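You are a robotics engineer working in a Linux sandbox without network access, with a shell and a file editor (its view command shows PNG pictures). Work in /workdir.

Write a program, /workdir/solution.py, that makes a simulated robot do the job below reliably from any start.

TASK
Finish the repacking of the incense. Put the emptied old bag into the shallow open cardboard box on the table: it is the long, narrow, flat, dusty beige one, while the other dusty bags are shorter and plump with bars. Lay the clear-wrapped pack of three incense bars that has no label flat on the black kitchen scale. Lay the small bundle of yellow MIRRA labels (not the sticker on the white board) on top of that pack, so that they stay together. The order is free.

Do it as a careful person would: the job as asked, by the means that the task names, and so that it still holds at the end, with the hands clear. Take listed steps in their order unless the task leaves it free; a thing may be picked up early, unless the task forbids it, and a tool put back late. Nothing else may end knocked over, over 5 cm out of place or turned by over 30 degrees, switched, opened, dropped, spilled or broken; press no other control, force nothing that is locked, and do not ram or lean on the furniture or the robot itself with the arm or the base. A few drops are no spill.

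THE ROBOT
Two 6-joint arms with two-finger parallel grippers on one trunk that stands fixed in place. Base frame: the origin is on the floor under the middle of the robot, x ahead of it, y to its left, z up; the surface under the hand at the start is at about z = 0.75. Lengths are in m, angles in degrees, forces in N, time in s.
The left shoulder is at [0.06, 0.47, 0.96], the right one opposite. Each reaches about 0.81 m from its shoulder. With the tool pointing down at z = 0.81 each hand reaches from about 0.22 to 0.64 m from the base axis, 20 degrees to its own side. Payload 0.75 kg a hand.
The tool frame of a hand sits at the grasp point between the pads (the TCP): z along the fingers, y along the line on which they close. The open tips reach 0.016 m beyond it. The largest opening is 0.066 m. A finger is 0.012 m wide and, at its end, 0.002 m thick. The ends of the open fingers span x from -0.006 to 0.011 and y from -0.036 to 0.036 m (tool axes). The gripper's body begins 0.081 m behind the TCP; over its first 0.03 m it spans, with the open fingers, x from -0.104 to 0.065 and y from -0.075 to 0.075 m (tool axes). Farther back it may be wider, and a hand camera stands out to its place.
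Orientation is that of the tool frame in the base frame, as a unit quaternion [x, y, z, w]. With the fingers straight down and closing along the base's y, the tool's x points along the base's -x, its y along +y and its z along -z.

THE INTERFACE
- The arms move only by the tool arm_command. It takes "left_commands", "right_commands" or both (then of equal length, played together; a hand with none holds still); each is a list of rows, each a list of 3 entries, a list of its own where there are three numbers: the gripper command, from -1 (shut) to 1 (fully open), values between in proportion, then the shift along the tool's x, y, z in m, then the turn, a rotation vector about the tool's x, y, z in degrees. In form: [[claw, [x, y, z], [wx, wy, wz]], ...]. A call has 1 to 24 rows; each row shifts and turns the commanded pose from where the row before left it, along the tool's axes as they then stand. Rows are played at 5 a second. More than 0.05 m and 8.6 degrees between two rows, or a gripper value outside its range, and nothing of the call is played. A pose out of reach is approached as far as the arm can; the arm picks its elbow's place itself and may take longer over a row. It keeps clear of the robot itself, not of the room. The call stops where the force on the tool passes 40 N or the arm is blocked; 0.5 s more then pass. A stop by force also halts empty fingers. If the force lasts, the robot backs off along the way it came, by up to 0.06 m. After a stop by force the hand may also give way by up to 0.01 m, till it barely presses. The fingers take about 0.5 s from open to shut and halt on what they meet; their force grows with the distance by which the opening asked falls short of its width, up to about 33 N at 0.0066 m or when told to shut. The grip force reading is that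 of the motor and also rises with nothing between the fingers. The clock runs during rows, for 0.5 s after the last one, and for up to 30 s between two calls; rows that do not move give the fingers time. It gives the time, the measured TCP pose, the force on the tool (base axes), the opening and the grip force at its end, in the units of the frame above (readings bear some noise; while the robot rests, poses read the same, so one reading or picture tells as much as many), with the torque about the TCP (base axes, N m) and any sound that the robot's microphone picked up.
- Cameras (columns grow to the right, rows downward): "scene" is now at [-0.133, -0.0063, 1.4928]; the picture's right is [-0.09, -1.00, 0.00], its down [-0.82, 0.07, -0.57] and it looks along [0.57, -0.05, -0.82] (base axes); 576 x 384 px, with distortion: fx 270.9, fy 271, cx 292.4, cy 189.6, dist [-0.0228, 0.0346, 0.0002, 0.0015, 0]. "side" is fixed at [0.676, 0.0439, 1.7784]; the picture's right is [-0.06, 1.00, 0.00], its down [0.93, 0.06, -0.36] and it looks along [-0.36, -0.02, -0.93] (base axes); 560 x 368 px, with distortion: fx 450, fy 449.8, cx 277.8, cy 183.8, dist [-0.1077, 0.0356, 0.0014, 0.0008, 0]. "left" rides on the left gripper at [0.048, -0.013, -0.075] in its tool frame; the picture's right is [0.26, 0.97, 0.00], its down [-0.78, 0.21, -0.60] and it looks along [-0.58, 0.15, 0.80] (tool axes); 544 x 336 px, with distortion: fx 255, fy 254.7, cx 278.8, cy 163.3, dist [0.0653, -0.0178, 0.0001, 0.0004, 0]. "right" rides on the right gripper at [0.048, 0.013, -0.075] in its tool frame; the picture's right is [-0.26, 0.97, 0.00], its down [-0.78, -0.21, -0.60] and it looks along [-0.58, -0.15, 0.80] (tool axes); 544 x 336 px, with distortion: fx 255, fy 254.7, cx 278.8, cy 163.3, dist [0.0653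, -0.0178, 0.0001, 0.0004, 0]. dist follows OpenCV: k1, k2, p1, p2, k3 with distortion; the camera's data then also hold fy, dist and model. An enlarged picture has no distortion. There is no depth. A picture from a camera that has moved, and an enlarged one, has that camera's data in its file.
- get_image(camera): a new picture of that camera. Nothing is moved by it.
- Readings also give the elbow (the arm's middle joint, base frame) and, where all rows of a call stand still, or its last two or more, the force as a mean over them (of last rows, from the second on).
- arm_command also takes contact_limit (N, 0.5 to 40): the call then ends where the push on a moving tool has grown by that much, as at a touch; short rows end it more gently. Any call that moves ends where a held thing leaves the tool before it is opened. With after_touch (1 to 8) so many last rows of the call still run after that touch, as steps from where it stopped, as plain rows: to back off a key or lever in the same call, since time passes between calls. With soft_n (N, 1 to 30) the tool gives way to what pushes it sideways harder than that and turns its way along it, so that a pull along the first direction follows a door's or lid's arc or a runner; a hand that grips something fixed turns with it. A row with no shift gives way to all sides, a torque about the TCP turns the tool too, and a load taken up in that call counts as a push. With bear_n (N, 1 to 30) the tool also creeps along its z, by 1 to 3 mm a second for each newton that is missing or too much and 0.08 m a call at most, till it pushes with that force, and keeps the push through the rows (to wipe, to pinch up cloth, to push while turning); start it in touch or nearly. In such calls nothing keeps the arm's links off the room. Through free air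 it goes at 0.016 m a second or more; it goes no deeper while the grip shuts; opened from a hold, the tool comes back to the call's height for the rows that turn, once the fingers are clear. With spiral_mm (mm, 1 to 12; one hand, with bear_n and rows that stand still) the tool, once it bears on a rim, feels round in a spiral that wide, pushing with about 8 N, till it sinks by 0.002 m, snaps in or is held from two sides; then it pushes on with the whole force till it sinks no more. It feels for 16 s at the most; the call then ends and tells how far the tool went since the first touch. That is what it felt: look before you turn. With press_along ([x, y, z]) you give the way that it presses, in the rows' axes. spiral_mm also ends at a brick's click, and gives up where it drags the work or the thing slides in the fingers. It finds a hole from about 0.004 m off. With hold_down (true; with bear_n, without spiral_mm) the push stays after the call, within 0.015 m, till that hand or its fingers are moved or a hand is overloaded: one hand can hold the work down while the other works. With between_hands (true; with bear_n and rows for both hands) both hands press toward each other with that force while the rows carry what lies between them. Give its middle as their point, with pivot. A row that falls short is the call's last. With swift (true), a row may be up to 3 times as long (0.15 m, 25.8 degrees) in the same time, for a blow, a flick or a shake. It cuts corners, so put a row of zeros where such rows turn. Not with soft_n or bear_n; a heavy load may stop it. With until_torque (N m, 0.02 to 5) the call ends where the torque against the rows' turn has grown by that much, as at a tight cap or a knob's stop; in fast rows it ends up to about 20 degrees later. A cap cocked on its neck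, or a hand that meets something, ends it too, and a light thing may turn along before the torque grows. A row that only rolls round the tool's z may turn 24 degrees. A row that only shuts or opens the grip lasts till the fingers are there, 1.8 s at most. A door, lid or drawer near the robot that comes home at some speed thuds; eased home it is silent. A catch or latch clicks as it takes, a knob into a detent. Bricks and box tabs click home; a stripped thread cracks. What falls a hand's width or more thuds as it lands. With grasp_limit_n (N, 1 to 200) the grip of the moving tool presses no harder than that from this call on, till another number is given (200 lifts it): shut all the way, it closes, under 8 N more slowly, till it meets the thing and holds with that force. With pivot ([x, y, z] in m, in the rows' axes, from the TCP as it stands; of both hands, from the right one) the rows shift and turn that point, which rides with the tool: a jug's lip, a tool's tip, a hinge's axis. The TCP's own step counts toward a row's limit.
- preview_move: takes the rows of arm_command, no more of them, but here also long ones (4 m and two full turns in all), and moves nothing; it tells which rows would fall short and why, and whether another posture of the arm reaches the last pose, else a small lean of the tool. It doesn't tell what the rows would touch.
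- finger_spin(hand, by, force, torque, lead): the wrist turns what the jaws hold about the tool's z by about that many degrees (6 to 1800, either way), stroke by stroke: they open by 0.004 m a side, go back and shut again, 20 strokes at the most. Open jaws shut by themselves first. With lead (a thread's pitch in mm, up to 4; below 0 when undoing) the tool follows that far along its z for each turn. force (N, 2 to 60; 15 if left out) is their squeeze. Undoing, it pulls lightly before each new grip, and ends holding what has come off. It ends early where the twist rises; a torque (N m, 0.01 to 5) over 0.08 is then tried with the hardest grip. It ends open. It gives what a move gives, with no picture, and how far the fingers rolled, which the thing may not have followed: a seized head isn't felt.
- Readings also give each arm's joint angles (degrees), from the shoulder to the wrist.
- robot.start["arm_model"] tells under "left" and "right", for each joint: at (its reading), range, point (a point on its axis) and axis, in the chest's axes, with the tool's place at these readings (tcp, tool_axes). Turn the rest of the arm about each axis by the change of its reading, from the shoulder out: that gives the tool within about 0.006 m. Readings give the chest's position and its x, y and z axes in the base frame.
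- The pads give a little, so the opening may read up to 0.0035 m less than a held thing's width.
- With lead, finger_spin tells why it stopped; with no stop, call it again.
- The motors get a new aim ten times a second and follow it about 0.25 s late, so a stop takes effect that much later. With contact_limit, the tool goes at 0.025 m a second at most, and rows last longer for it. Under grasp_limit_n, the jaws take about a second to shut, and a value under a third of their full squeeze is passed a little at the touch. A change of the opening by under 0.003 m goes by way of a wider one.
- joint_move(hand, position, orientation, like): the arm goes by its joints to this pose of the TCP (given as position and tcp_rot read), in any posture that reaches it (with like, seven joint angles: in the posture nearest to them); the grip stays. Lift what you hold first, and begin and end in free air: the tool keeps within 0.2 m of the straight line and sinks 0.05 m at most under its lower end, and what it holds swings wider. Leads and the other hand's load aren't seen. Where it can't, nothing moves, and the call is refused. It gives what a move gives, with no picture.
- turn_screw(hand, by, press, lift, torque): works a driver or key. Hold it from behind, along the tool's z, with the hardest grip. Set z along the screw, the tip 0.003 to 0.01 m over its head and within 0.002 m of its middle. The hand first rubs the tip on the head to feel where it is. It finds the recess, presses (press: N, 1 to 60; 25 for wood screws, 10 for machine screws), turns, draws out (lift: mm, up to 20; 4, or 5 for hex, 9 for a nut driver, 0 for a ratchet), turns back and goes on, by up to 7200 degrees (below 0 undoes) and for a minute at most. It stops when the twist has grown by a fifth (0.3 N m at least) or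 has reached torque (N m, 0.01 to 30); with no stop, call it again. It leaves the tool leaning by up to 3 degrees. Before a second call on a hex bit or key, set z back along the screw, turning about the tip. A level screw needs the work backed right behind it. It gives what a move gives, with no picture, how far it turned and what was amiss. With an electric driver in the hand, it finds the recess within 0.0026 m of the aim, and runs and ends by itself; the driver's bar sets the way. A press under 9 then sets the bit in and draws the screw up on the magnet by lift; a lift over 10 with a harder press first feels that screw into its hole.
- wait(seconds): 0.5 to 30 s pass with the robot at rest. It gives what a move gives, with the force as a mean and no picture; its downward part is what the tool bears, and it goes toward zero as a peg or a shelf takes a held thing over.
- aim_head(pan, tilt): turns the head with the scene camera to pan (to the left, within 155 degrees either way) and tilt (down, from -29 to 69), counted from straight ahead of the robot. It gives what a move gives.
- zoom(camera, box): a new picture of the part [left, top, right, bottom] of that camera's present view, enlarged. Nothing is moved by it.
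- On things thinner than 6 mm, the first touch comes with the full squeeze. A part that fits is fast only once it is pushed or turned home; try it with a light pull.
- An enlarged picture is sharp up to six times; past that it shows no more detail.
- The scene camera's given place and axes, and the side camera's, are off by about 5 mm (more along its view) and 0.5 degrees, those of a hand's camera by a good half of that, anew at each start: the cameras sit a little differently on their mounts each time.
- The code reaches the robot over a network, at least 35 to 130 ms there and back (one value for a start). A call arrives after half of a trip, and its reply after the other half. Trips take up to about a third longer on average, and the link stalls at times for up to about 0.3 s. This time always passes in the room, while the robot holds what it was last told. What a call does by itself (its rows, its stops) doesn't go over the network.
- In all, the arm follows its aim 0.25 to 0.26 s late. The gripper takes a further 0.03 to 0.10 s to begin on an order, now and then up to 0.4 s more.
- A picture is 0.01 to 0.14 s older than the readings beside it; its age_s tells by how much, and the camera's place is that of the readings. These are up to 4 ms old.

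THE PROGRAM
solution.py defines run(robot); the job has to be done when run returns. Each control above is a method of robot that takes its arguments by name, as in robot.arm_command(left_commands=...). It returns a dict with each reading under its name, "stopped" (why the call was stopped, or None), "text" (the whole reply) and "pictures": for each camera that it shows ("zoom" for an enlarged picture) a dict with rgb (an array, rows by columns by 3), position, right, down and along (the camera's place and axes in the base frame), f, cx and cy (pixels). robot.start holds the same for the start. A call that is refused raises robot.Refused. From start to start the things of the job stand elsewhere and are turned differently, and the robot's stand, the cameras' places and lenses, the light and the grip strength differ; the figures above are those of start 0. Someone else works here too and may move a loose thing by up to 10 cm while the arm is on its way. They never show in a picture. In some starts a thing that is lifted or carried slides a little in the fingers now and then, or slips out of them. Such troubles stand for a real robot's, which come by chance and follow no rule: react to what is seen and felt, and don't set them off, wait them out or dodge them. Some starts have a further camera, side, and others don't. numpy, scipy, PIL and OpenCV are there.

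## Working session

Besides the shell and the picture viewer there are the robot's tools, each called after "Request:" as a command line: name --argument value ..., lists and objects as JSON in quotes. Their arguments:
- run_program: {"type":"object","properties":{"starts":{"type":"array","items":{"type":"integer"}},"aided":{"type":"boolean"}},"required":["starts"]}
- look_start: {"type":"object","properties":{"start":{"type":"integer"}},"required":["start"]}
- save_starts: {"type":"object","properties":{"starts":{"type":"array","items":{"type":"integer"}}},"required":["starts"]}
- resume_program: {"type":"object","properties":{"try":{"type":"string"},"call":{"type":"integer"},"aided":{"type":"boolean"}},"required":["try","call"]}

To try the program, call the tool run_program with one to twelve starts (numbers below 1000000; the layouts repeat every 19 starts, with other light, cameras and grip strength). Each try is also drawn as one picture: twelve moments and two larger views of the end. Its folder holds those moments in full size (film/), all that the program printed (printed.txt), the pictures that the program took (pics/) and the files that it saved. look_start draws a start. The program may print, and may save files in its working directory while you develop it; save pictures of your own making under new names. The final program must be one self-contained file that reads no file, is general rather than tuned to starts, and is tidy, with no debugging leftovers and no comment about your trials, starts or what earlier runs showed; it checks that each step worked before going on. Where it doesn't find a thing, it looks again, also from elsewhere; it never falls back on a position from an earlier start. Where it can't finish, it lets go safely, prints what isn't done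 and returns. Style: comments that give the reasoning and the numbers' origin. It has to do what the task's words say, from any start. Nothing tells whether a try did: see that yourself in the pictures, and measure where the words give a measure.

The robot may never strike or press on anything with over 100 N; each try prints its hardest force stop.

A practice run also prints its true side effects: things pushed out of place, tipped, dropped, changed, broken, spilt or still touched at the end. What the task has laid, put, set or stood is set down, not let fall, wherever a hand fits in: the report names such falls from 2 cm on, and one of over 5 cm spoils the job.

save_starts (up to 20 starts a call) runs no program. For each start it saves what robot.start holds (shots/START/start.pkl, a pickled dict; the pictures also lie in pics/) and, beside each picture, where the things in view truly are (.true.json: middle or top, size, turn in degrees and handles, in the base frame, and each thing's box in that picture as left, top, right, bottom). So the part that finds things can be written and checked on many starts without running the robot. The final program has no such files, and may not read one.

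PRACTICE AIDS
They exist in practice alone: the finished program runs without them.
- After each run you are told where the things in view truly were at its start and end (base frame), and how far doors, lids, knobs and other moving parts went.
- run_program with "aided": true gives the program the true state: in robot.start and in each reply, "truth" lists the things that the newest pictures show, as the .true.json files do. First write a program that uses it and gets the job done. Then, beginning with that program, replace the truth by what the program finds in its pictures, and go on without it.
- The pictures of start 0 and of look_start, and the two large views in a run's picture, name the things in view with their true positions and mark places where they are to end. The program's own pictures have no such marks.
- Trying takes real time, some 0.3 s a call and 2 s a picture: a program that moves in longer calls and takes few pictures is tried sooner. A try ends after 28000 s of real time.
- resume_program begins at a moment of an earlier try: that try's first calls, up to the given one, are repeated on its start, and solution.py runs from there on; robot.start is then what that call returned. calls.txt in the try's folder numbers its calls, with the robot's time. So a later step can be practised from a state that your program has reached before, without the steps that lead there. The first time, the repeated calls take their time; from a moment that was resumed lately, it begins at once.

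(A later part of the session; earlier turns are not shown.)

```bash
cd /workdir; wc -l dev/final.py; cat dev/mk.sh; sed -n 1,330p dev/final.py
```

```text
824 dev/final.py
#!/bin/bash
cd /workdir/dev; cat final.py wrap.py "$@" > /workdir/solution.py
python -c "import ast;ast.parse(open('/workdir/solution.py').read())"
"""Finishes the repacking of the incense.

The job is a loop: park both arms, survey the table with the head camera, and do the first step
that the survey shows undone (pack onto the scale, labels onto the pack, empty bag into the box).
So each step is checked by the next survey, and what has slipped or been moved is done again.
Lengths are in m and angles in degrees, in the base frame.
"""
from collections import namedtuple

import cv2
import numpy as np
from scipy.spatial.transform import Rotation

TABLE = 0.75
UP = np.array([0.0, 0.0, 1.0])
OPEN = 0.066        # the gripper's largest opening
NOTHING = 0.0006    # shut fingers read less than this when empty; crumpled film is twice as thick
REACH_X = 0.72      # no hand gets to the table farther ahead than this
STEEPEST = 44       # leaning more, the gripper's body comes within 0.025 of the table
BAG_GAP = 0.054     # the bag is 0.04 wide, and the box stands close beside it
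PINCH = 0.002
AHEAD = 0.043
ATTEMPTS = 6        # for each step of the job

# Where a thing lies: its middle, the bearing of its long side and the height of its support.
Spot = namedtuple("Spot", "xy angle base")


class Trouble(Exception):
    """A step cannot go on as planned: let go, look again and start it anew."""


class Stopped(Trouble):
    """The robot has cut a move short."""


# ---------------------------------------------------------------- plane geometry

def unit(angle):
    return np.array([np.cos(np.radians(angle)), np.sin(np.radians(angle))])


def bearing(vector):
    return np.degrees(np.arctan2(vector[1], vector[0]))


def wrap(angle, period=360.0):
    return (angle + period / 2) % period - period / 2


def offsets(xy, spot):
    """How far xy is from the middle of a spot, along and across it."""
    return np.abs([(xy - spot.xy) @ unit(spot.angle + turn) for turn in (0, 90)])


def covers(thing, spot, xy, margin=0.0):
    return bool(np.all(offsets(xy, spot) < np.array([thing.length, thing.width]) / 2 + margin))


# ---------------------------------------------------------------- seeing
# Colours are the logarithms of white-balanced pixel values: differences between channels are
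# then free of the exposure, and g runs from 3.9 (the black scale) to 5.6 (clipped white).
# Each function below tells from 0 to 1 how much a colour looks like the thing, as against the
# dark red-brown table and the grey glare on it.

def ramp(value, zero, one):
    return np.clip((value - zero) / (one - zero), 0, 1)


def cardboard(r, g, b):
    return ramp(g - b, 0.05, 0.33)


def tan(r, g, b):
    return ramp(g - b, -0.03, 0.25) * ramp(r - g, -0.1, 0.06) * ramp(g, 4.0, 4.6)


def beige(r, g, b):
    return ramp(g - b, -0.08, 0.14) * ramp(r - g, 0.2, 0.08) * ramp(g, 4.3, 4.9)


def black(r, g, b):
    return ramp(b - r, -0.12, 0.1) * ramp(g, 4.6, 4.1)


def yellow(r, g, b):
    """The labels are glossy: where they mirror the lamp they are white instead."""
    hue = ramp(g - b - 0.6 * np.abs(r - g), 0.12, 0.36)
    return np.maximum(hue, ramp(g, 5.25, 5.5)) * ramp(g, 4.1, 4.5)


# The sizes are those of what a camera sees (of the pack: the bars without their clear wrap).
# Marks up to "fleck" wide are overlooked: print, glints, or the pack lying on the scale.
# "least" is the score that counts as found, about half of what the thing gets in plain view.
Thing = namedtuple("Thing", "name length width height colour fleck least")
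PACK = Thing("pack", 0.152, 0.044, 0.012, tan, 0.011, 0.27)
LABELS = Thing("labels", 0.048, 0.034, 0.011, yellow, 0.011, 0.27)
SCALE = Thing("scale", 0.22, 0.17, 0.018, black, 0.065, 0.22)
BOX = Thing("box", 0.26, 0.22, 0.07, cardboard, 0.065, 0.22)
BAG = Thing("empty bag", 0.30, 0.036, 0.005, beige, 0.011, 0.19)


def tones(picture):
    """Log colours; the blur and the 15 added keep the grain of dark pixels down."""
    return np.log(cv2.blur(picture["rgb"], (3, 3)) + np.float32(15))


def colour_cast(picture):
    """A camera's tint, taking a wide view to be grey on the whole, bar its darkest pixels."""
    pixels = tones(picture).reshape(-1, 3)[::7]
    pixels = pixels[pixels[:, 1] >= min(3.6, np.median(pixels[:, 1]))]
    return np.median(pixels - pixels[:, 1:2], axis=0)


def project(picture, points):
    """Pixel columns and rows of points. Rays far outside of the view are clipped, or the lens
    model would fold them back in; its tangential terms are under a pixel and left out."""
    offset = np.asarray(points, np.float32) - np.float32(picture["position"])
    depth = np.maximum(offset @ np.float32(picture["along"]), 1e-3)
    x = np.clip(offset @ np.float32(picture["right"]) / depth, -1.7, 1.7)
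    y = np.clip(offset @ np.float32(picture["down"]) / depth, -1.2, 1.2)
    k1, k2 = map(float, picture.get("dist", (0, 0))[:2])
    square = x * x + y * y
    scale = picture["f"] * (1 + k1 * square + k2 * square * square)
    return picture["cx"] + scale * x, picture["cy"] + scale * y


def overhead(pictures, centre, reach, level, step):
    """A square of the plane z = level as seen from above (x along the columns, y along the
    rows): its three colour maps, and a map of where the pictures cover it."""
    count = round(reach / step)
    ticks = np.arange(-count, count + 1) * step
    points = np.dstack(np.broadcast_arrays(centre[0] + ticks, centre[1] + ticks[:, None], level))
    view, seen = np.zeros(points.shape, np.float32), np.zeros(points.shape[:2], np.float32)
    for picture in pictures:
        u, v = map(np.float32, project(picture, points))
        rows, columns = picture["rgb"].shape[:2]
        inside = (u > 0) & (u < columns - 1) & (v > 0) & (v < rows - 1)
        view[inside] = cv2.remap(picture["tones"], u, v, cv2.INTER_LINEAR)[inside]
        seen[inside] = 1
    return view.transpose(2, 0, 1), seen


def odd_cells(length, step):
    return 2 * round((length / step - 1) / 2) + 1


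def outline_scores(layers, thing, step, span):
    """For each place within span cells of the middle: how well an upright rectangle of the
    thing's size is evenly filled with its colour and free of it in a strip along each side."""
    length, width, strip = (odd_cells(size, step) for size in (thing.length, thing.width, 0.012))
    middle = len(layers) // 2

    def means(size, dx=0, dy=0):
        rows, columns = (slice(middle + d - span, middle + d + span + 1) for d in (dy, dx))
        seen, first, second = cv2.blur(layers, size)[rows, columns].transpose(2, 0, 1)
        return seen, first / np.maximum(seen, 1e-3), second / np.maximum(seen, 1e-3)

    share, inside, squares = means((length, width))
    strips = [means((length, strip), dy=sign * (width + strip) // 2) for sign in (-1, 1)]
    strips += [means((strip, width), dx=sign * (length + strip) // 2) for sign in (-1, 1)]
    # A hand's camera cuts off the near end of a long thing, so one strip may be out of view.
    shown = np.array([seen > 0.25 for seen, _, _ in strips])
    edges = np.where(shown, [inside - outside for _, outside, _ in strips], 0.7 * inside)
    unevenness = np.sqrt(np.maximum(squares - inside ** 2, 0))
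    scores = 0.7 * edges.mean(axis=0) + 0.3 * edges.min(axis=0) - 0.5 * unevenness
    return np.where((share > 0.4) & (shown.sum(axis=0) >= 3), scores, 0)


def best_outline(pictures, thing, near, reach, angles, step):
    """The score and spot of the best fit of the thing's top within reach of a given spot."""
    size = reach + np.hypot(thing.length, thing.width) / 2 + 0.012
    colours, seen = overhead(pictures, near.xy, size, near.base + thing.height, step)
    likeness = thing.colour(*colours) * seen
    if thing is BOX:
        # Its walls widen the outline differently at rim and floor; common to both is its plan.
        floor, _ = overhead(pictures, near.xy, size, near.base, step)
        likeness = np.minimum(likeness, thing.colour(*floor))
    disc = cv2.getStructuringElement(cv2.MORPH_ELLIPSE, (odd_cells(thing.fleck, step),) * 2)
    likeness = cv2.morphologyEx(likeness, cv2.MORPH_CLOSE, disc)
    layers = np.dstack([seen, seen * likeness, seen * likeness ** 2])
    middle, span = len(seen) // 2, round(reach / step)
    along, across = np.meshgrid(*[np.arange(-span, span + 1) * step] * 2)
    fits = []
    for angle in angles:
        turn = cv2.getRotationMatrix2D((middle, middle), float(angle), 1)
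        scores = outline_scores(cv2.warpAffine(layers, turn, seen.shape), thing, step, span)
        places = near.xy + along[..., None] * unit(angle) + across[..., None] * unit(angle + 90)
        scores = cv2.GaussianBlur(np.float32(scores * (places[..., 0] < REACH_X)), (0, 0),
                                  max(0.0015 / step, 0.5))
        peak = np.unravel_index(scores.argmax(), scores.shape)
        fits.append((scores[peak], Spot(places[peak], wrap(angle, 180), near.base)))
    return max(fits, key=lambda fit: fit[0])


def fit(pictures, thing, near, reach, turn):
    """A coarse search on 4 mm cells, within reach and turn of near, and a fine one after it."""
    pitch = {LABELS: 15, BAG: 4}.get(thing, 6)  # a turn that moves the ends by about a centimetre
    angles = near.angle + np.arange(-turn, turn + 1, pitch)
    _, spot = best_outline(pictures, thing, near, reach, angles, 0.004)
    angles = spot.angle + pitch * np.linspace(-0.75, 0.75, 7)
    return best_outline(pictures, thing, spot, 0.008, angles, 0.001 if thing.length < 0.2 else 0.002)


def find(pictures, thing, near=None, reach=0.5):
    """The thing's spot, or None: anywhere on the table, or within reach and 30 degrees of near."""
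    anywhere = Spot(np.array([0.5, 0.0]), 0.0, TABLE)
    score, spot = fit(pictures, thing, near or anywhere, reach, 30 if near else 90)
    return spot if score > thing.least else None


def pan_of(pictures, scale):
    """The weighing surface. The pale display takes up one end of the scale, 0.083 from its
    middle, which puts the middle of the free surface 0.018 toward the other end."""
    top = scale.base + SCALE.height

    def paleness(angle):
        colours, _ = overhead(pictures, scale.xy - 0.083 * unit(angle), 0.012, top, 0.002)
        return colours[2].mean()

    angle = wrap(max(scale.angle, scale.angle + 180, key=paleness))
    return Spot(scale.xy + 0.018 * unit(angle), angle, top)


def stretch_in_box(pictures, box):
    """The length of the longest patch in the box's opening that is not cardboard."""
    step = 0.004
    (_, g, b), seen = overhead(pictures, box.xy, 0.14, box.base + BOX.height, step)
    half = np.array([BOX.length, BOX.width]) / 2 - 0.012  # inside of the rim
    ticks = (np.arange(len(seen)) - len(seen) // 2) * step
    cells = np.dstack(np.meshgrid(ticks, ticks))
    axes = np.column_stack([unit(box.angle), unit(box.angle + 90)])
    opening = np.all(np.abs(cells @ axes) < half, axis=2) & (seen > 0)
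    if not opening.any():
        return 0.0
    # The bag has about half of the cardboard's excess of green over blue.
    dull = np.uint8(opening & (g - b < np.median((g - b)[opening]) - 0.09))
    dull = cv2.morphologyEx(dull, cv2.MORPH_CLOSE, np.ones((5, 5), np.uint8))
    patches, _ = cv2.findContours(dull, cv2.RETR_EXTERNAL, cv2.CHAIN_APPROX_SIMPLE)
    return step * max((max(cv2.minAreaRect(patch)[1]) for patch in patches), default=0)


class Eyes:
    """Takes white-balanced pictures."""

    def __init__(self, robot):
        self.robot = robot
        self.casts = {name: colour_cast(picture)
                      for name, picture in robot.start["pictures"].items()}
        robot.aim_head(pan=0, tilt=50)  # at the middle of what the arms can reach
        self.head = self.snapshot("scene")

    def balanced(self, picture, camera):
        return dict(picture, tones=tones(picture) - self.casts[camera])

    def snapshot(self, camera):
        return self.balanced(self.robot.get_image(camera=camera)["pictures"][camera], camera)

    def survey(self):
        """Three enlarged head pictures side by side, with about 1.2 mm of table to a pixel."""
        size = np.array(self.head["rgb"].shape[1::-1])
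        half = size * self.head["f"] / 800 / 2
        tiles = []
        for y in (0.35, 0.0, -0.35):
            middle = np.clip(project(self.head, [0.48, y, TABLE]), half, size - half)
            box = [int(edge) for edge in (*(middle - half), *(middle + half))]
            reply = self.robot.zoom(camera="scene", box=box)
            tiles.append(self.balanced(reply["pictures"]["zoom"], "scene"))
        return tiles


# ---------------------------------------------------------------- moving
# A hand's attitude is a heading, square to the line on which the fingers close, and a tilt of
# the fingers from straight down toward that heading. Tilting brings the wrist back within reach
# and keeps both fingertips at one height.

def tool_axes(heading, tilt):
    y = np.append(unit(heading + 90), 0.0)
    z = np.append(np.sin(np.radians(tilt)) * unit(heading), -np.cos(np.radians(tilt)))
    return np.column_stack([np.cross(y, z), y, z])


def tcp_at(xy, z, heading, tilt):
    """The TCP that puts the fingertips over xy with their lowest edge at z. They end 0.016
    beyond the TCP and span 0.0025 +- 0.0085 along the tool's x."""
    axes = tool_axes(heading, tilt)
    return np.append(xy, z + 0.0085 * abs(axes[2, 0])) - 0.016 * axes[:, 2] - 0.0025 * axes[:, 0]


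class Hand:
    """Queues rows for one arm, and keeps its commanded pose (aim) and its last readings."""

    def __init__(self, robot, side):
        self.robot, self.side = robot, side
        self.sign = 1 if side == "left" else -1
        self.shoulder = np.array([0.06, 0.47 * self.sign, 0.96])
        self.claw, self.rows = 1.0, []
        self.wary = False  # from a stop till the next parking
        self.read(robot.start)
        self.rebase()

    def read(self, reply):
        self.place = np.array(reply[self.side + "_position"])
        self.axes = Rotation.from_quat(reply[self.side + "_tcp_rot"]).as_matrix()
        self.gap, self.joints = reply[self.side + "_finger_gap"], reply[self.side + "_joint angles"]

    def rebase(self):
        """Takes the measured pose as the commanded one, as the robot does after a stop."""
        self.aim, self.aim_axes = self.place.copy(), self.axes.copy()
        self.heading = wrap(bearing(self.axes[:2, 1]) - 90 + 45 * self.sign) - 45 * self.sign
        lean = self.axes[:2, 2] @ unit(self.heading)
        self.tilt = np.degrees(np.arctan2(lean, -self.axes[2, 2]))

    def radial(self, xy):
        return bearing(xy - self.shoulder[:2])

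    def least_tilt(self, xy, z, heading):
        """The wrist lies 0.2 behind the TCP and gets 0.606 from the shoulder on a stretched
        arm; 0.584 leaves the elbow bent and room for small corrections."""
        for tilt in range(70):
            wrist = tcp_at(xy, z, heading, tilt) - 0.2 * tool_axes(heading, tilt)[:, 2]
            if np.linalg.norm(wrist - self.shoulder) < 0.584:
                return tilt
        return 70

    def to(self, place, heading=None, tilt=None, step=0.048, rows=1):
        """Queues a straight move of the TCP in rows within the limits of 0.05 and 8.6 degrees."""
        heading = self.heading if heading is None else heading
        tilt = self.tilt if tilt is None else tilt
        swing = np.hypot(heading - self.heading, tilt - self.tilt)
```

```bash
cd /workdir; sed -n 330,900p dev/final.py
```

```text
        swing = np.hypot(heading - self.heading, tilt - self.tilt)
        step = min(step, 0.012) if self.wary else step
        count = int(np.ceil(max(rows, np.linalg.norm(place - self.aim) / step, swing / 8 * 0.048 / step)))
        poses = np.linspace([*self.aim, self.heading, self.tilt], [*place, heading, tilt], count + 1)
        for pose in poses[1:]:
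            turn = Rotation.from_matrix(self.aim_axes.T @ tool_axes(*pose[3:])).as_rotvec(degrees=True)
            turn *= 8.5 / max(np.linalg.norm(turn), 8.5)
            shift = self.aim_axes.T @ (pose[:3] - self.aim)
            self.rows.append([self.claw, shift.tolist(), turn.tolist()])
            self.aim = pose[:3]
            self.aim_axes = self.aim_axes @ Rotation.from_rotvec(turn, degrees=True).as_matrix()
        self.heading, self.tilt = heading, tilt

    def tips_to(self, xy, z, heading=None, tilt=None, **pace):
        heading = self.heading if heading is None else heading
        tilt = self.tilt if tilt is None else tilt
        self.to(tcp_at(xy, z, heading, tilt), heading, tilt, **pace)

    def set_gap(self, gap):
        """The opening for the rows queued from now on."""
        self.claw = float(np.clip(2 * gap / OPEN - 1, -1, 1))

    def stay(self, rows=1):
        self.rows += [[self.claw, [0, 0, 0], [0, 0, 0]]] * rows


def play(*hands, **options):
    """Plays the queued rows of the hands together, 24 to a call."""
    robot = hands[0].robot
    count = max(len(hand.rows) for hand in hands)
    queues = {}
    for hand in hands:
        hand.stay(count - len(hand.rows))
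        queues[hand.side + "_commands"], hand.rows = hand.rows, []
    for first in range(0, count, 24):
        try:
            part = {key: rows[first:first + 24] for key, rows in queues.items()}
            reply = robot.arm_command(**part, **options)
            stopped = reply["stopped"]
            if not stopped and "out of reach" in reply["text"]:
                stopped = "a pose was out of reach"
        except robot.Refused as refusal:
            reply, stopped = robot.wait(seconds=0.5), str(refusal)
        for hand in hands:
            hand.read(reply)
            if stopped:
                hand.rebase()
                hand.wary = True
        if stopped:
            raise Stopped(stopped)


def insist(move, *arguments):
    """Makes a move, and takes it up again slowly from where it is stopped: the force is reckoned
    from the motors, so friction alone may stop it. The stop keeps a real push to about 40 N."""
    for spare in (3, 2, 1, 0):
        try:
            return move(*arguments)
        except Stopped:
            if not spare:
                raise


def park(*hands):
    """Up over the box's rim, then out to the sides, clear of the head camera's view."""
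    for hand in hands:
        if hand.aim[2] < TABLE + 0.16:
            tilt = max(hand.tilt, hand.least_tilt(hand.aim[:2], TABLE + 0.15, hand.heading))
            hand.to(np.append(hand.aim[:2], TABLE + 0.16), tilt=tilt)
        hand.set_gap(OPEN)
        hand.to(np.array([0.30, 0.45 * hand.sign, 1.08]), 0.0, 0.0)
    play(*hands)
    for hand in hands:
        if hand.wary:
            # After a stop the commanded pose is known only to 0.02; this move names it outright.
            hand.read(hand.robot.joint_move(hand=hand.side, position=hand.aim.tolist(),
                                            orientation=[0, 1, 0, 0], like=hand.joints))
            hand.wary = False


def hover(hand, xy, base, heading, tilt, height):
    """Comes down along the fingers to where the hand's camera has xy in view. Always from above:
    on the way up, friction leaves the arm as much as 0.025 under its aim."""
    for above in (height + 0.04, height):
        back = xy - np.tan(np.radians(tilt)) * (above - 0.014) * unit(heading)
        hand.tips_to(back, base + above, heading, max(tilt, hand.least_tilt(back, base + above, heading)))
    play(hand)


def feel_down(hand, expected):
    """Lowers the hand till it is borne, about where its TCP is expected to stop; then eases off.

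    The arm's readings are up to 0.01 off in height, and friction keeps it up to 0.01 above its
    aim. So it is borne when it lags by more than that (some 8 N) and a step does not move it."""
    while hand.aim[2] > expected - 0.035:
        before = hand.place[2]
        hand.to(hand.aim - (0.005 if before < expected + 0.04 else 0.012) * UP)
        play(hand)
        if before - hand.place[2] < 0.001 and hand.place[2] - hand.aim[2] > 0.013:
            break
    hand.to(np.append(hand.aim[:2], hand.place[2] + 0.001))


def land(hand, xy, base):
    """Sets the fingertips down on a surface, allowing for the sideways lag of the move before."""
    lag = np.clip((hand.place - hand.aim)[:2], -0.005, 0.005)
    floor = tcp_at(xy - lag, base, hand.heading, hand.tilt)
    hand.to(floor + 0.022 * UP)
    hand.to(floor - 0.009 * UP, step=0.011)
    play(hand)
    feel_down(hand, floor[2])


def lift_off(hand, height):
    """Takes the fingertips a few mm off what they rest on, so that they neither drag it nor trap
    film under them as they shut. Going up, the arm sticks and then jumps; so it comes back from
    above, where friction halts it some 7 mm over its aim."""
    level = hand.place[2] + height
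    hand.to(np.append(hand.aim[:2], level + 0.035), rows=2)
    hand.stay()
    hand.to(np.append(hand.aim[:2], level - 0.007), rows=4)
    play(hand)
    if hand.place[2] > level + 0.0015:
        hand.to(hand.aim - (hand.place[2] - level) * UP)
        play(hand)
    hand.to(np.append(hand.aim[:2], hand.place[2] + 0.006))  # the middle of the friction's range


def shut(hand, narrowest, widest, squeeze=200):
    """Shuts the fingers and checks by their gap that they hold the right thing."""
    hand.set_gap(0)
    hand.stay()
    play(hand, grasp_limit_n=squeeze)
    if not narrowest < hand.gap < widest:
        raise Trouble(f"the fingers closed to {hand.gap:.4f}, which is not the thing's width")


def carry(hand, xy, z, heading, tilt):
    """Moves the fingertips at 0.1 m/s, so that what hangs from them does not swing."""
    hand.tips_to(xy, z, heading, tilt, step=0.02)
    play(hand)
    if hand.gap < NOTHING:
        raise Trouble("it slipped out of the fingers")


def release(hand):
    """Opens by 8 mm a side, which leaves the neighbours alone, and rises straight up. Pinched
    film needs its whole width to spring back and come off the fingers."""
    hand.set_gap(hand.gap + 0.016 if hand.gap > 0.005 else BAG_GAP)
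    hand.stay(2)
    hand.to(hand.aim + 0.045 * UP, rows=2)
    play(hand)


def put(hand, goal):
    """Carries the held thing to goal and sets it down, at the tilt at which it was picked up.

    Loaded, the arm hangs 0.02 under its aim. That leaves the thing 0.02 over the goal's surface:
    enough to clear it, and no great fall if it should slip."""
    start = hand.aim[:2] - tcp_at((0, 0), 0, hand.heading, hand.tilt)[:2]
    # Turn early, as far as the reach allows: nearer to the shoulder a leaning hand comes into
    # line with the forearm, and the wrist would have to flip over.
    via = start + (goal.xy - start) / 4
    headings = np.linspace(goal.angle, hand.heading, 5)[:-1]
    heading = next((heading for heading in headings
                    if hand.least_tilt(via, goal.base + 0.046, heading) <= hand.tilt), headings[-1])
    hand.tips_to(via, goal.base + 0.046, heading)
    hand.tips_to(goal.xy, goal.base + 0.04, goal.angle)
    rest = tcp_at(goal.xy, goal.base, hand.heading, hand.tilt)
    hand.to(rest + 0.012 * UP, rows=2)
    play(hand)
    hand.to(rest - np.append(np.clip((hand.place - hand.aim)[:2], -0.006, 0.006), 0.006), rows=2)
    play(hand)
    feel_down(hand, rest[2])
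    release(hand)


def let_go(hand):
    """After trouble: sets down what the hand may still hold, and opens it."""
    if hand.claw < -0.85:
        try:
            if hand.gap > NOTHING:
                feel_down(hand, tcp_at((0, 0), TABLE, hand.heading, hand.tilt)[2])
        finally:
            release(hand)


Grasp = namedtuple("Grasp", "cost heading tilt across")


def choose_grasp(hand, thing, spot, closing=None):
    """The most upright grasp across a side that fits between the fingers with room to spare.
    The narrow side is preferred, unless the fingers are to close along a given bearing. A
    slightly skew grasp will do, as the fingers square it."""
    radial = hand.radial(spot.xy)
    grasps = []
    for quarter in range(4):
        across = thing.length if quarter % 2 else thing.width
        off = wrap(spot.angle + 90 * quarter - radial)
        if across < OPEN - 0.01 and abs(off) < 100:
            for skew in (0, 7, 14):
                heading = radial + off - np.sign(off) * skew
                tilt = max(hand.least_tilt(spot.xy, spot.base + z, heading) for z in (0, 0.06))
                cost = tilt + 0.05 * abs(off) + 10 * (quarter % 2) + 0.6 * skew
                if closing is not None:
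                    cost += abs(wrap(heading + 90 - closing, 180))
                grasps.append(Grasp(cost, heading, tilt, across))
    return min(grasps)


def pinch_attitude(hand, xy, angle):
    """Heading and tilt for pinching the bag beside the box. Leaning over 33 degrees, the gripper's
    rail would come down on the rim; turning a little toward the shoulder's line saves tilt."""
    for skew in (0, 5, 10, 15, 20):
        heading = angle + np.clip(hand.radial(xy) - angle, -skew, skew)
        tilt = hand.least_tilt(xy, TABLE + 0.03, heading)
        if tilt <= 30:
            break
    return heading, max(tilt, 12)


# ---------------------------------------------------------------- the job

BAG_WAY = [(-0.02, -0.05, 0.09, 0, 0),
           (-0.038, -0.03, 0.16, 15, 0),
           (-0.032, 0.04, 0.16, 38, 0),
           (0.055, 0.075, 0.16, 46, 18),
           (0.105, 0.10, 0.14, 36, 18),
           (0.155, 0.13, 0.09, 14, 12),
           (0.21, 0.17, 0.05, -20, None)]


class Job:
    def __init__(self, robot):
        self.left, self.right = Hand(robot, "left"), Hand(robot, "right")
        self.eyes = Eyes(robot)
        self.pictures, self.spots, self.troubles = [], {}, 0
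        self.left_error = None  # how far beside its readings the left hand was found, at the bag

    def clear_hands(self):
        """Lets go of everything and parks both arms; tells whether they got there."""
        for _ in range(4):
            try:
                let_go(self.left)
                let_go(self.right)
                park(self.left, self.right)
                return True
            except (Trouble, self.left.robot.Refused) as trouble:
                print(f"Trouble in drawing the arms back: {trouble}")
        return False

    def survey(self):
        self.pictures, self.spots = self.eyes.survey(), {}

    def views(self):
        """The survey first; then, for what glare or an arm may hide in it, each hand's camera
        from two places high over the table."""
        yield self.pictures
        for hand in (self.right, self.left):
            pictures = []
            for y in (0.25, 0.0):
                hand.to(np.array([0.30, y * hand.sign, 1.04]), 0.0, 0.0)
                play(hand)
                pictures.append(self.eyes.snapshot(hand.side))
            park(hand)
            yield from ([picture] for picture in pictures)

    def search(self, thing):
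        supports = {PACK: [SCALE], LABELS: [SCALE, PACK]}.get(thing, [])
        supports = [(support, self.locate(support)) for support in supports]
        for pictures in self.views():
            spot = find(pictures, thing)
            if spot:
                # Seen at a slant, a raised thing seems farther off: try it on each support.
                for support, under in supports:
                    top = under.base + support.height
                    raised = find(pictures, thing, spot._replace(base=top), 0.04)
                    if raised and covers(support, under, raised.xy):
                        spot = raised
                return spot
        return None

    def locate(self, thing):
        """Where a thing lay at the last survey, and on what."""
        if thing not in self.spots:
            self.spots[thing] = self.search(thing)
        if self.spots[thing] is None:
            raise Trouble(f"no {thing.name} to be seen anywhere")
        return self.spots[thing]

    def sight(self, hand, thing, near):
        """The thing as the hand's own camera sees it. That camera shares the arm's error of up
        to 0.03, so the result is right for this hand in this posture.

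        From so close, the error in height changes the thing's size: three heights are tried,
        with a bias to the nominal one. The hand's shadow pales the colours, and there is little
        to mistake the thing for, so a lower score will do than in a search of the whole table."""
        pictures = [self.eyes.snapshot(hand.side)]
        fits = [fit(pictures, thing, near._replace(base=near.base + rise), 0.06, 30)
                for rise in (0.0, 0.008, -0.008)]
        score, spot = max(fits, key=lambda fit: fit[0] - 5 * abs(fit[1].base - near.base))
        if score < 0.6 * thing.least:
            raise Trouble(f"no {thing.name} to be seen from the hand")
        return spot._replace(base=near.base)

    def close_in(self, hand, thing, spot, heading):
        """Hovers just over the thing and follows it, until a look finds it where it was aimed."""
        for _ in range(4):
            tilt = max(hand.tilt, hand.least_tilt(spot.xy, spot.base + 0.05, heading))
            hover(hand, spot.xy, spot.base, heading, tilt, 0.028)
            seen = self.sight(hand, thing, spot)
            along, across = offsets(seen.xy, spot._replace(angle=heading))
            turn = wrap(seen.angle - spot.angle, 180)
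            if along < 0.02 and across < 0.008 and abs(turn) < (12 if thing is LABELS else 7):
                return seen
            if np.hypot(along, across) > 0.04:
                break  # too far to follow this close to the table
            spot, heading = seen, heading + turn
        raise Trouble(f"someone has moved the {thing.name}")

    def dither(self):
        """0, 1 or -1, changing after each trouble, so that the next look and grip differ."""
        return (0, 1, -1)[self.troubles % 3]

    def pick(self, hand, thing, spot):
        """Lifts a thing. Returns how far ahead of its middle the fingers hold it, and the shift
        from where the head's camera puts a place to where this hand finds it."""
        # Beside the narrow pack the fingers would sink past its top and take it along.
        on_pack = thing is LABELS and covers(PACK, self.locate(PACK), spot.xy)
        grasp = choose_grasp(hand, thing, spot, self.locate(PACK).angle if on_pack else None)
        hand.set_gap(OPEN)
        hover(hand, spot.xy, spot.base, grasp.heading, grasp.tilt, 0.085 + 0.02 * self.dither())
        seen = self.sight(hand, thing, spot)
        shift = seen.xy - spot.xy
        seen = self.close_in(hand, thing, seen, grasp.heading + wrap(seen.angle - spot.angle, 180))
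        ahead = 0.12 * thing.length * self.dither()
        xy = seen.xy + ahead * unit(hand.heading) + 0.004 * self.dither() * unit(hand.heading + 90)
        hand.set_gap(grasp.across + 0.024)
        insist(land, hand, xy, seen.base)
        if on_pack:
            lift_off(hand, 0.003)
        insist(shut, hand, grasp.across - 0.005, grasp.across + 0.009)  # the pack's wrap adds 0.005
        hand.to(hand.aim + 0.055 * UP, rows=2)
        play(hand)
        if hand.gap < grasp.across - 0.005:
            raise Trouble(f"the {thing.name} slipped out of the fingers")
        # A greater shift than arm and cameras can account for means that the thing was moved.
        return ahead, shift * (np.linalg.norm(shift) < 0.035)

    def hand_over(self, thing, spot):
        """If only the left hand reaches the thing, it lays it down within the right one's reach,
        on the free patch of table that is nearest to both. Tells whether it did."""
        tilts = [choose_grasp(hand, thing, spot).tilt for hand in (self.left, self.right)]
        if tilts[1] <= max(tilts[0], STEEPEST):
            return False
        others = [(other, self.locate(other)) for other in (SCALE, BOX, PACK) if other is not thing]
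        bag = find(self.pictures, BAG)
        others += [(BAG, bag)] if bag else []
        places = [np.array([x, y]) for x in np.arange(0.38, 0.6, 0.02) for y in np.arange(-0.2, 0.2, 0.02)]
        room = thing.length / 2 + 0.04  # for the thing and the open fingers
        free = [xy for xy in places if not any(covers(*other, xy, room) for other in others)]
        if not free:
            raise Trouble(f"there is no room to hand the {thing.name} over")
        xy = min(free, key=lambda xy: np.hypot(xy[0] - 0.06, abs(xy[1]) + 0.47))
        self.pick(self.left, thing, spot)
        put(self.left, Spot(xy, self.left.radial(xy), TABLE))
        return True

    def pack_is_on_scale(self):
        pan = pan_of(self.pictures, self.locate(SCALE))
        return np.linalg.norm(self.locate(PACK).xy - pan.xy) < 0.03

    def lay_pack(self):
        """The pack goes on the pan at 60 degrees to the scale's length: so it lies within the
        scale's width and points 0.03 past the tare key beside the display."""
        pack, pan = self.locate(PACK), pan_of(self.pictures, self.locate(SCALE))
        if not self.hand_over(PACK, pack):
            ahead, shift = self.pick(self.right, PACK, pack)
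            radial = self.right.radial(pan.xy)
            heading = radial + min((wrap(pan.angle + turn - radial, 180) for turn in (60, -60)), key=abs)
            put(self.right, Spot(pan.xy + shift + ahead * unit(heading), heading, pan.base))

    def labels_are_on_pack(self):
        """Their middle must be over the inner half of the pack's width, and well within its ends."""
        along, across = offsets(self.locate(LABELS).xy, self.locate(PACK))
        return along < 0.045 and across < 0.012

    def lay_labels(self):
        labels, pack, hand = self.locate(LABELS), self.locate(PACK), self.right
        if self.hand_over(LABELS, labels):
            return
        # Held labels hide the pack from the camera. So sight it beforehand, in the posture in
        # which they will be put down.
        radial = hand.radial(pack.xy)
        heading = radial + wrap(pack.angle - radial, 180)
        top = pack.base + PACK.height
        hover(hand, pack.xy, top, heading, choose_grasp(hand, LABELS, labels).tilt, 0.028)
        seen = self.sight(hand, PACK, pack)
        heading += wrap(seen.angle - heading, 180)
        hand.to(hand.aim + 0.07 * UP)
        self.pick(hand, LABELS, labels)
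        put(hand, Spot(seen.xy, heading, top))

    def bag_is_in_box(self):
        """It must stretch through the opening for two thirds of its length; the near wall hides
        the rest."""
        return stretch_in_box(self.pictures, self.locate(BOX)) > 0.2

    def pinch_bag(self, bag):
        """Pinches the flat bag up off the table. A paper slip lies in it up to its middle, and a
        full bag lies on it from 0.09 ahead of there: the fingers take the bare film between."""
        hand, first = self.left, self.left_error is None
        aimed = bag.xy + (AHEAD + 0.005 * self.dither()) * unit(bag.angle)
        hover(hand, aimed, TABLE, *pinch_attitude(hand, aimed, bag.angle), 0.10)
        for close in (False, True):
            try:
                seen = self.sight(hand, BAG, bag)
            except Trouble:
                # A pinch leaves creases that break up its outline; the arm's error still holds.
                if self.left_error is None:
                    raise
                seen = bag._replace(xy=bag.xy + self.left_error)
            if np.linalg.norm(seen.xy - bag.xy) > 0.045:
                raise Trouble("someone has moved the empty bag")
            # Its far end is seen at a flat angle, which about doubles the lengthwise error.
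            ahead, aside = unit(seen.angle), unit(seen.angle + 90)
            self.left_error = (((seen.xy - aimed) @ aside) * aside
                               + 0.5 * ((seen.xy - bag.xy) @ ahead) * ahead)
            if not close:
                xy = aimed + self.left_error
                hand.set_gap(BAG_GAP)
                hand.tips_to(xy, TABLE + 0.03, *pinch_attitude(hand, xy, seen.angle))
                play(hand)
        insist(land, hand, aimed + self.left_error, TABLE)
        lift_off(hand, 0.005 if first else 0.003)
        for gap in (0.006, PINCH):
            hand.set_gap(gap)
            hand.stay(3)
            play(hand)
        if hand.gap > 0.005:
            raise Trouble("what the fingers hold is too thick for an empty bag")

    def stow_bag(self):
        hand, box = self.left, self.locate(BOX)
        if stretch_in_box(self.pictures, box) > 0.08:
            raise Trouble("it lies across the rim, where a new pinch would drag the box along")
        bag = self.locate(BAG)
        self.pinch_bag(bag)
        heading, tilt = hand.heading, hand.tilt
        axis = bag.angle + wrap(box.angle - bag.angle, 180)
        side = np.sign((box.xy - bag.xy) @ unit(axis + 90))
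        back, inward = -unit(axis), side * unit(axis + 90)
        corner = box.xy + self.left_error - 0.123 * back - 0.103 * inward
        hand.to(hand.aim + 0.048 * UP, step=0.012)
        for along, across, height, turn, dip in BAG_WAY:
            xy, aim = corner + along * back + across * inward, heading - side * turn
            lean = min(tilt + dip, 37) if dip is not None else 12
            lean = max(lean, hand.least_tilt(xy, TABLE + height, aim))
            carry(hand, xy, TABLE + height, aim, lean)
        hand.to(hand.aim - 0.02 * UP, step=0.01)
        hand.stay()
        hand.set_gap(0.03)
        hand.stay(3)
        hand.to(hand.aim + 0.11 * UP, rows=3)
        play(hand)


def holds(check):
    """A check that cannot be made, because a thing is not to be seen, has not been passed."""
    try:
        return check()
    except Trouble:
        return False


def run(robot):
    job = Job(robot)
    steps = {"laying the pack on the scale": (job.pack_is_on_scale, job.lay_pack),
             "laying the labels on the pack": (job.labels_are_on_pack, job.lay_labels),
             "putting the empty bag into the box": (job.bag_is_in_box, job.stow_bag)}
    attempts = dict.fromkeys(steps, 0)
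    undone = list(steps)
    while job.clear_hands():
        job.survey()
        undone = [name for name, (check, _) in steps.items() if not holds(check)]
        name = next((name for name in undone if attempts[name] < ATTEMPTS), None)
        if name is None:
            break
        attempts[name] += 1
        try:
            steps[name][1]()
        except Trouble as trouble:
            job.troubles += 1
            print(f"Trouble in {name}: {trouble}")
    print(f"Not done: {'; '.join(undone)}." if undone else "All three steps are done.")
```

```bash
cd /workdir; ls; ls dev; ls -d runs/* 2>/dev/null | tail -20; cat dev/wrap.py dev/var.py dev/var2.py; cat dev/ends.py dev/sv.py
```

```text
__pycache__
data
dev
pics
runs
shots
solution.py
start0
brief.py
e1.py
e2.py
e3.py
e4.py
e5.py
e6.py
e7.py
ends.py
fake.py
feat.py
final.py
final_v1.py
final_v2.py
final_v3.py
final_v4.py
gs.py
keep.sh
last.sh
lib0.py
list.py
m0.png
m1.py
m18.png
m2.py
m3.py
m4.py
m9.png
mk.sh
mos.py
ortho.py
pp.py
s1.png
s2.png
see.py
sheet.png
sheet.py
show.py
sv.py
t1.py
t10.py
t11.py
t12.py
t2.py
t3.py
t4.py
t5.py
t6.py
t7.py
t8.py
t9.py
var.py
var2.py
wrap.py
x1.py
x2.py
x3.py
x4.py
x5.py
x6.py
x7.py
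x8.py
xlib.py
runs/046_start116
runs/046_start117
runs/046_start118
runs/046_start119
runs/046_start205
runs/047_start110
runs/047_start111
runs/047_start120
runs/047_start126
runs/047_start129
runs/047_start131
runs/047_start149
runs/047_start205
runs/048_start120
runs/049_start110
runs/049_start111
runs/049_start120
runs/049_start126
runs/049_start131
runs/049_start205

# ---- dev logging
import os, re, pickle
np.set_printoptions(precision=4, suppress=True, linewidth=200)
_log = open('log.txt', 'w')
def log(*a):
    _log.write(' '.join(str(x) for x in a) + '\n'); _log.flush()
_read = Hand.read
def _r(h, r):
    _read(h, r)
    if hasattr(h, 'aim') and np.linalg.norm(h.aim - [0.3, 0.45 * h.sign, 1.08]) > 1e-3 or r.get('stopped'):
        log(f"{h.side[0]} t={r['time']} p={h.place} err={((h.place-getattr(h,'aim',h.place))*1000).round(1)} h={getattr(h,'heading',0):.0f} a={getattr(h,'tilt',0):.0f} F={r[h.side+'_contact_force']} gap={h.gap} G={r[h.side+'_grasp_force']} {(r.get('stopped') or '')[:110]}")
Hand.read = _r
_find = find
def find(pictures, thing, *a, **k):
    sp = _find(pictures, thing, *a, **k)
    log(f"   see {thing.name} n={len(pictures)}", sp and f"{sp.xy} {sp.angle:.0f} {sp.base:.3f}", ' '.join(_fits)); _fits.clear()
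    return sp
_sight = Job.sight
def _s(self, hand, thing, near):
    sp = None
    try: sp = _sight(self, hand, thing, near); return sp
    finally: log(f"   sight {thing.name}", sp and f"{sp.xy} {sp.angle:.0f} {sp.base:.3f}", ' '.join(_fits)); _fits.clear()
Job.sight = _s
_fit = fit; _fits = []
def fit(*a):
    s, sp = _fit(*a); _fits.append(f"{s:.2f}"); return s, sp
_sb = stretch_in_box
def stretch_in_box(p, b):
    v = _sb(p, b); log('   stretch', round(v, 3)); return v
_fd = feel_down
def feel_down(h, e):
    _fd(h, e); log('   borne at', round((h.place[2] - e) * 1000, 1))
_survey = Job.survey
def _sv(self):
    _survey(self)
    rb = self.eyes.robot
    if 'truth' in rb.start:
        T = {t['name']: t for t in rb.get_image(camera='scene')['truth']}
        k, l, pan = T.get('unlabelled incense pack'), T.get('bundle of mirra labels'), T.get('kitchen scale pan')
        if k and l and pan:
            dk = 1000 * (np.array(k['centre']) - pan['top']); dl = 1000 * (np.array(l['centre']) - k['centre']); a = wrap(k['yaw'] + 90, 180)
            log('TRUE pack %d,%d,%d a%d' % (*dk, a), 'lab %d,%d,%d' % (dl[:2] @ unit(a), dl[:2] @ unit(a + 90), dl[2]))
Job.survey = _sv
_put = put
def put(h, g):
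    log('   put', g.xy, round(g.angle), 'tcp', tcp_at(g.xy, g.base, g.angle, h.tilt), 'tilt', round(h.tilt)); _put(h, g)
_print = print
def print(*a):
    log('PRINT', *a); _print(*a)
def zoom_at(robot, cam, pic, P, f):
    size = np.array(pic["rgb"].shape[1::-1]); half = size * pic["f"] / f / 2
    m = np.clip(project(pic, P), half, size - half)
    return robot.zoom(camera=cam, box=[int(e) for e in (*(m - half), *(m + half))])
_run = run
def run(robot):
    if 'scene' not in robot.start.get('pictures', {}) or 'left' not in robot.start['pictures']:
        robot.start['pictures'] = {c: robot.get_image(camera=c)['pictures'][c] for c in ('scene', 'left', 'right')}
    log('cwd', os.getcwd())
    setup(robot)
    _run(robot)
    if 'truth' in robot.start:
        robot.wait(seconds=3)
        T = {t['name']: t for t in robot.start['truth']}
        r = robot.get_image(camera='scene'); T.update({t['name']: t for t in r['truth']})
        cam = 'side' if 'side' in robot.start['pictures'] else 'scene'
        pic = robot.start['pictures']['side'] if cam == 'side' else r['pictures']['scene']
        b = T['open order box']['centre']
        z = zoom_at(robot, cam, pic, [b[0] + 0.06, b[1] - 0.03, 0.8], 900); T.update({t['name']: t for t in z['truth']})
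        pickle.dump(dict(T=T, rgb=z['pictures']['zoom']['rgb'], V=VAR.get('name')), open('end.pkl', 'wb'))
VAR = {}
def setup(robot): pass

Job.pack_is_on_scale = Job.labels_are_on_pack = lambda self: True
ATTEMPTS = 1

Job.bag_is_in_box = lambda self: True
"""ends.py RUN [cols width]: true end states of an aided run"""
import sys,glob,pickle,cv2,numpy as np,re
sys.path.insert(0,'/workdir/dev')
from show import grid,lab
ims=[]
u=lambda a:np.array([np.cos(np.radians(a)),np.sin(np.radians(a))])
for d in sorted(glob.glob(f'/workdir/runs/{sys.argv[1]}_start*')):
    n=d.split('start')[-1]
    L=open(d+'/log.txt').read()
    try:E=pickle.load(open(d+'/end.pkl','rb'))
    except Exception: print(n,'no end');continue
    T=E['T'];b=np.array(T['open order box']['centre'][:2]);a=T['open order box']['yaw']+90
    def f(p):
        q=np.array(p[:2])-b;return '(%d,%d,%d)'%(123-1000*q@u(a),103+1000*q@u(a+90),1000*p[2]-750)
    e=T['empty dusty bag'];p=T.get('dusty pino bag');k=T['unlabelled incense pack'];l=T['bundle of mirra labels'];pan=T['kitchen scale pan']
    dk=1000*(np.array(k['centre'])-pan['top']);dl=1000*(np.array(l['centre'])-k['centre'])
    cs=sorted(e['corners'],key=lambda c:-c[0])
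    print(n,E['V'],'t',re.findall(r't=([\d.]+)',L)[-1],'pack %d,%d,%d'%tuple(dk),'lab %d,%d,%d'%(dl[:2]@u(k['yaw']+90),dl[:2]@u(k['yaw']),dl[2]),'| mid',f(e['centre']),'top',int(1000*e['top_z']-750),' '.join(map(f,cs)),'pino',p and f(p['centre']),'str',re.findall(r'stretch ([\d.]+)',L)[-1])
    im=E['rgb'];w=int(sys.argv[3]) if len(sys.argv)>3 else 400
    ims.append(lab(cv2.resize(im,None,fx=w/im.shape[1],fy=w/im.shape[1],interpolation=cv2.INTER_AREA),f"{n} {E['V']}"))
grid(ims,int(sys.argv[2]) if len(sys.argv)>2 else 4)
"""sv.py x y reach level cols run_start[:all] ... : overhead views of surveys (last one, or all)"""
import sys,glob,os,cv2,numpy as np
sys.path.insert(0,'/workdir/dev')
import final as F
from t11 import load
from show import grid,lab
x,y,reach,level=map(float,sys.argv[1:5]);cols=int(sys.argv[5]);ims=[]
for a in sys.argv[6:]:
  for d in sorted(glob.glob('/workdir/runs/'+a.split(':')[0])):
    fs=sorted(glob.glob(d+'/pics/*_zoom.png')); ns=[int(os.path.basename(f)[:3]) for f in fs]
    idx=[i for i in range(len(fs)-2) if ns[i+2]-ns[i]==2]
    cast=F.colour_cast(load(d+'/pics/000_scene.png'))
    for i in (idx if ':' in a else idx[-1:]):
        ps=[load(f) for f in fs[i:i+3]]; ps=[dict(p,tones=np.log(p['rgb']+np.float32(15))-cast) for p in ps]
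        col=F.overhead(ps,[x,y],reach,level,reach/(800/cols))[0].transpose(1,2,0)
        im=np.clip(np.exp(col)*1.3-15,0,255).astype(np.uint8).transpose(1,0,2)[::-1,::-1]
        ims.append(lab(im,d.split('/')[-1].replace('start','')+f' {ns[i]}'))
grid(ims,cols)
```

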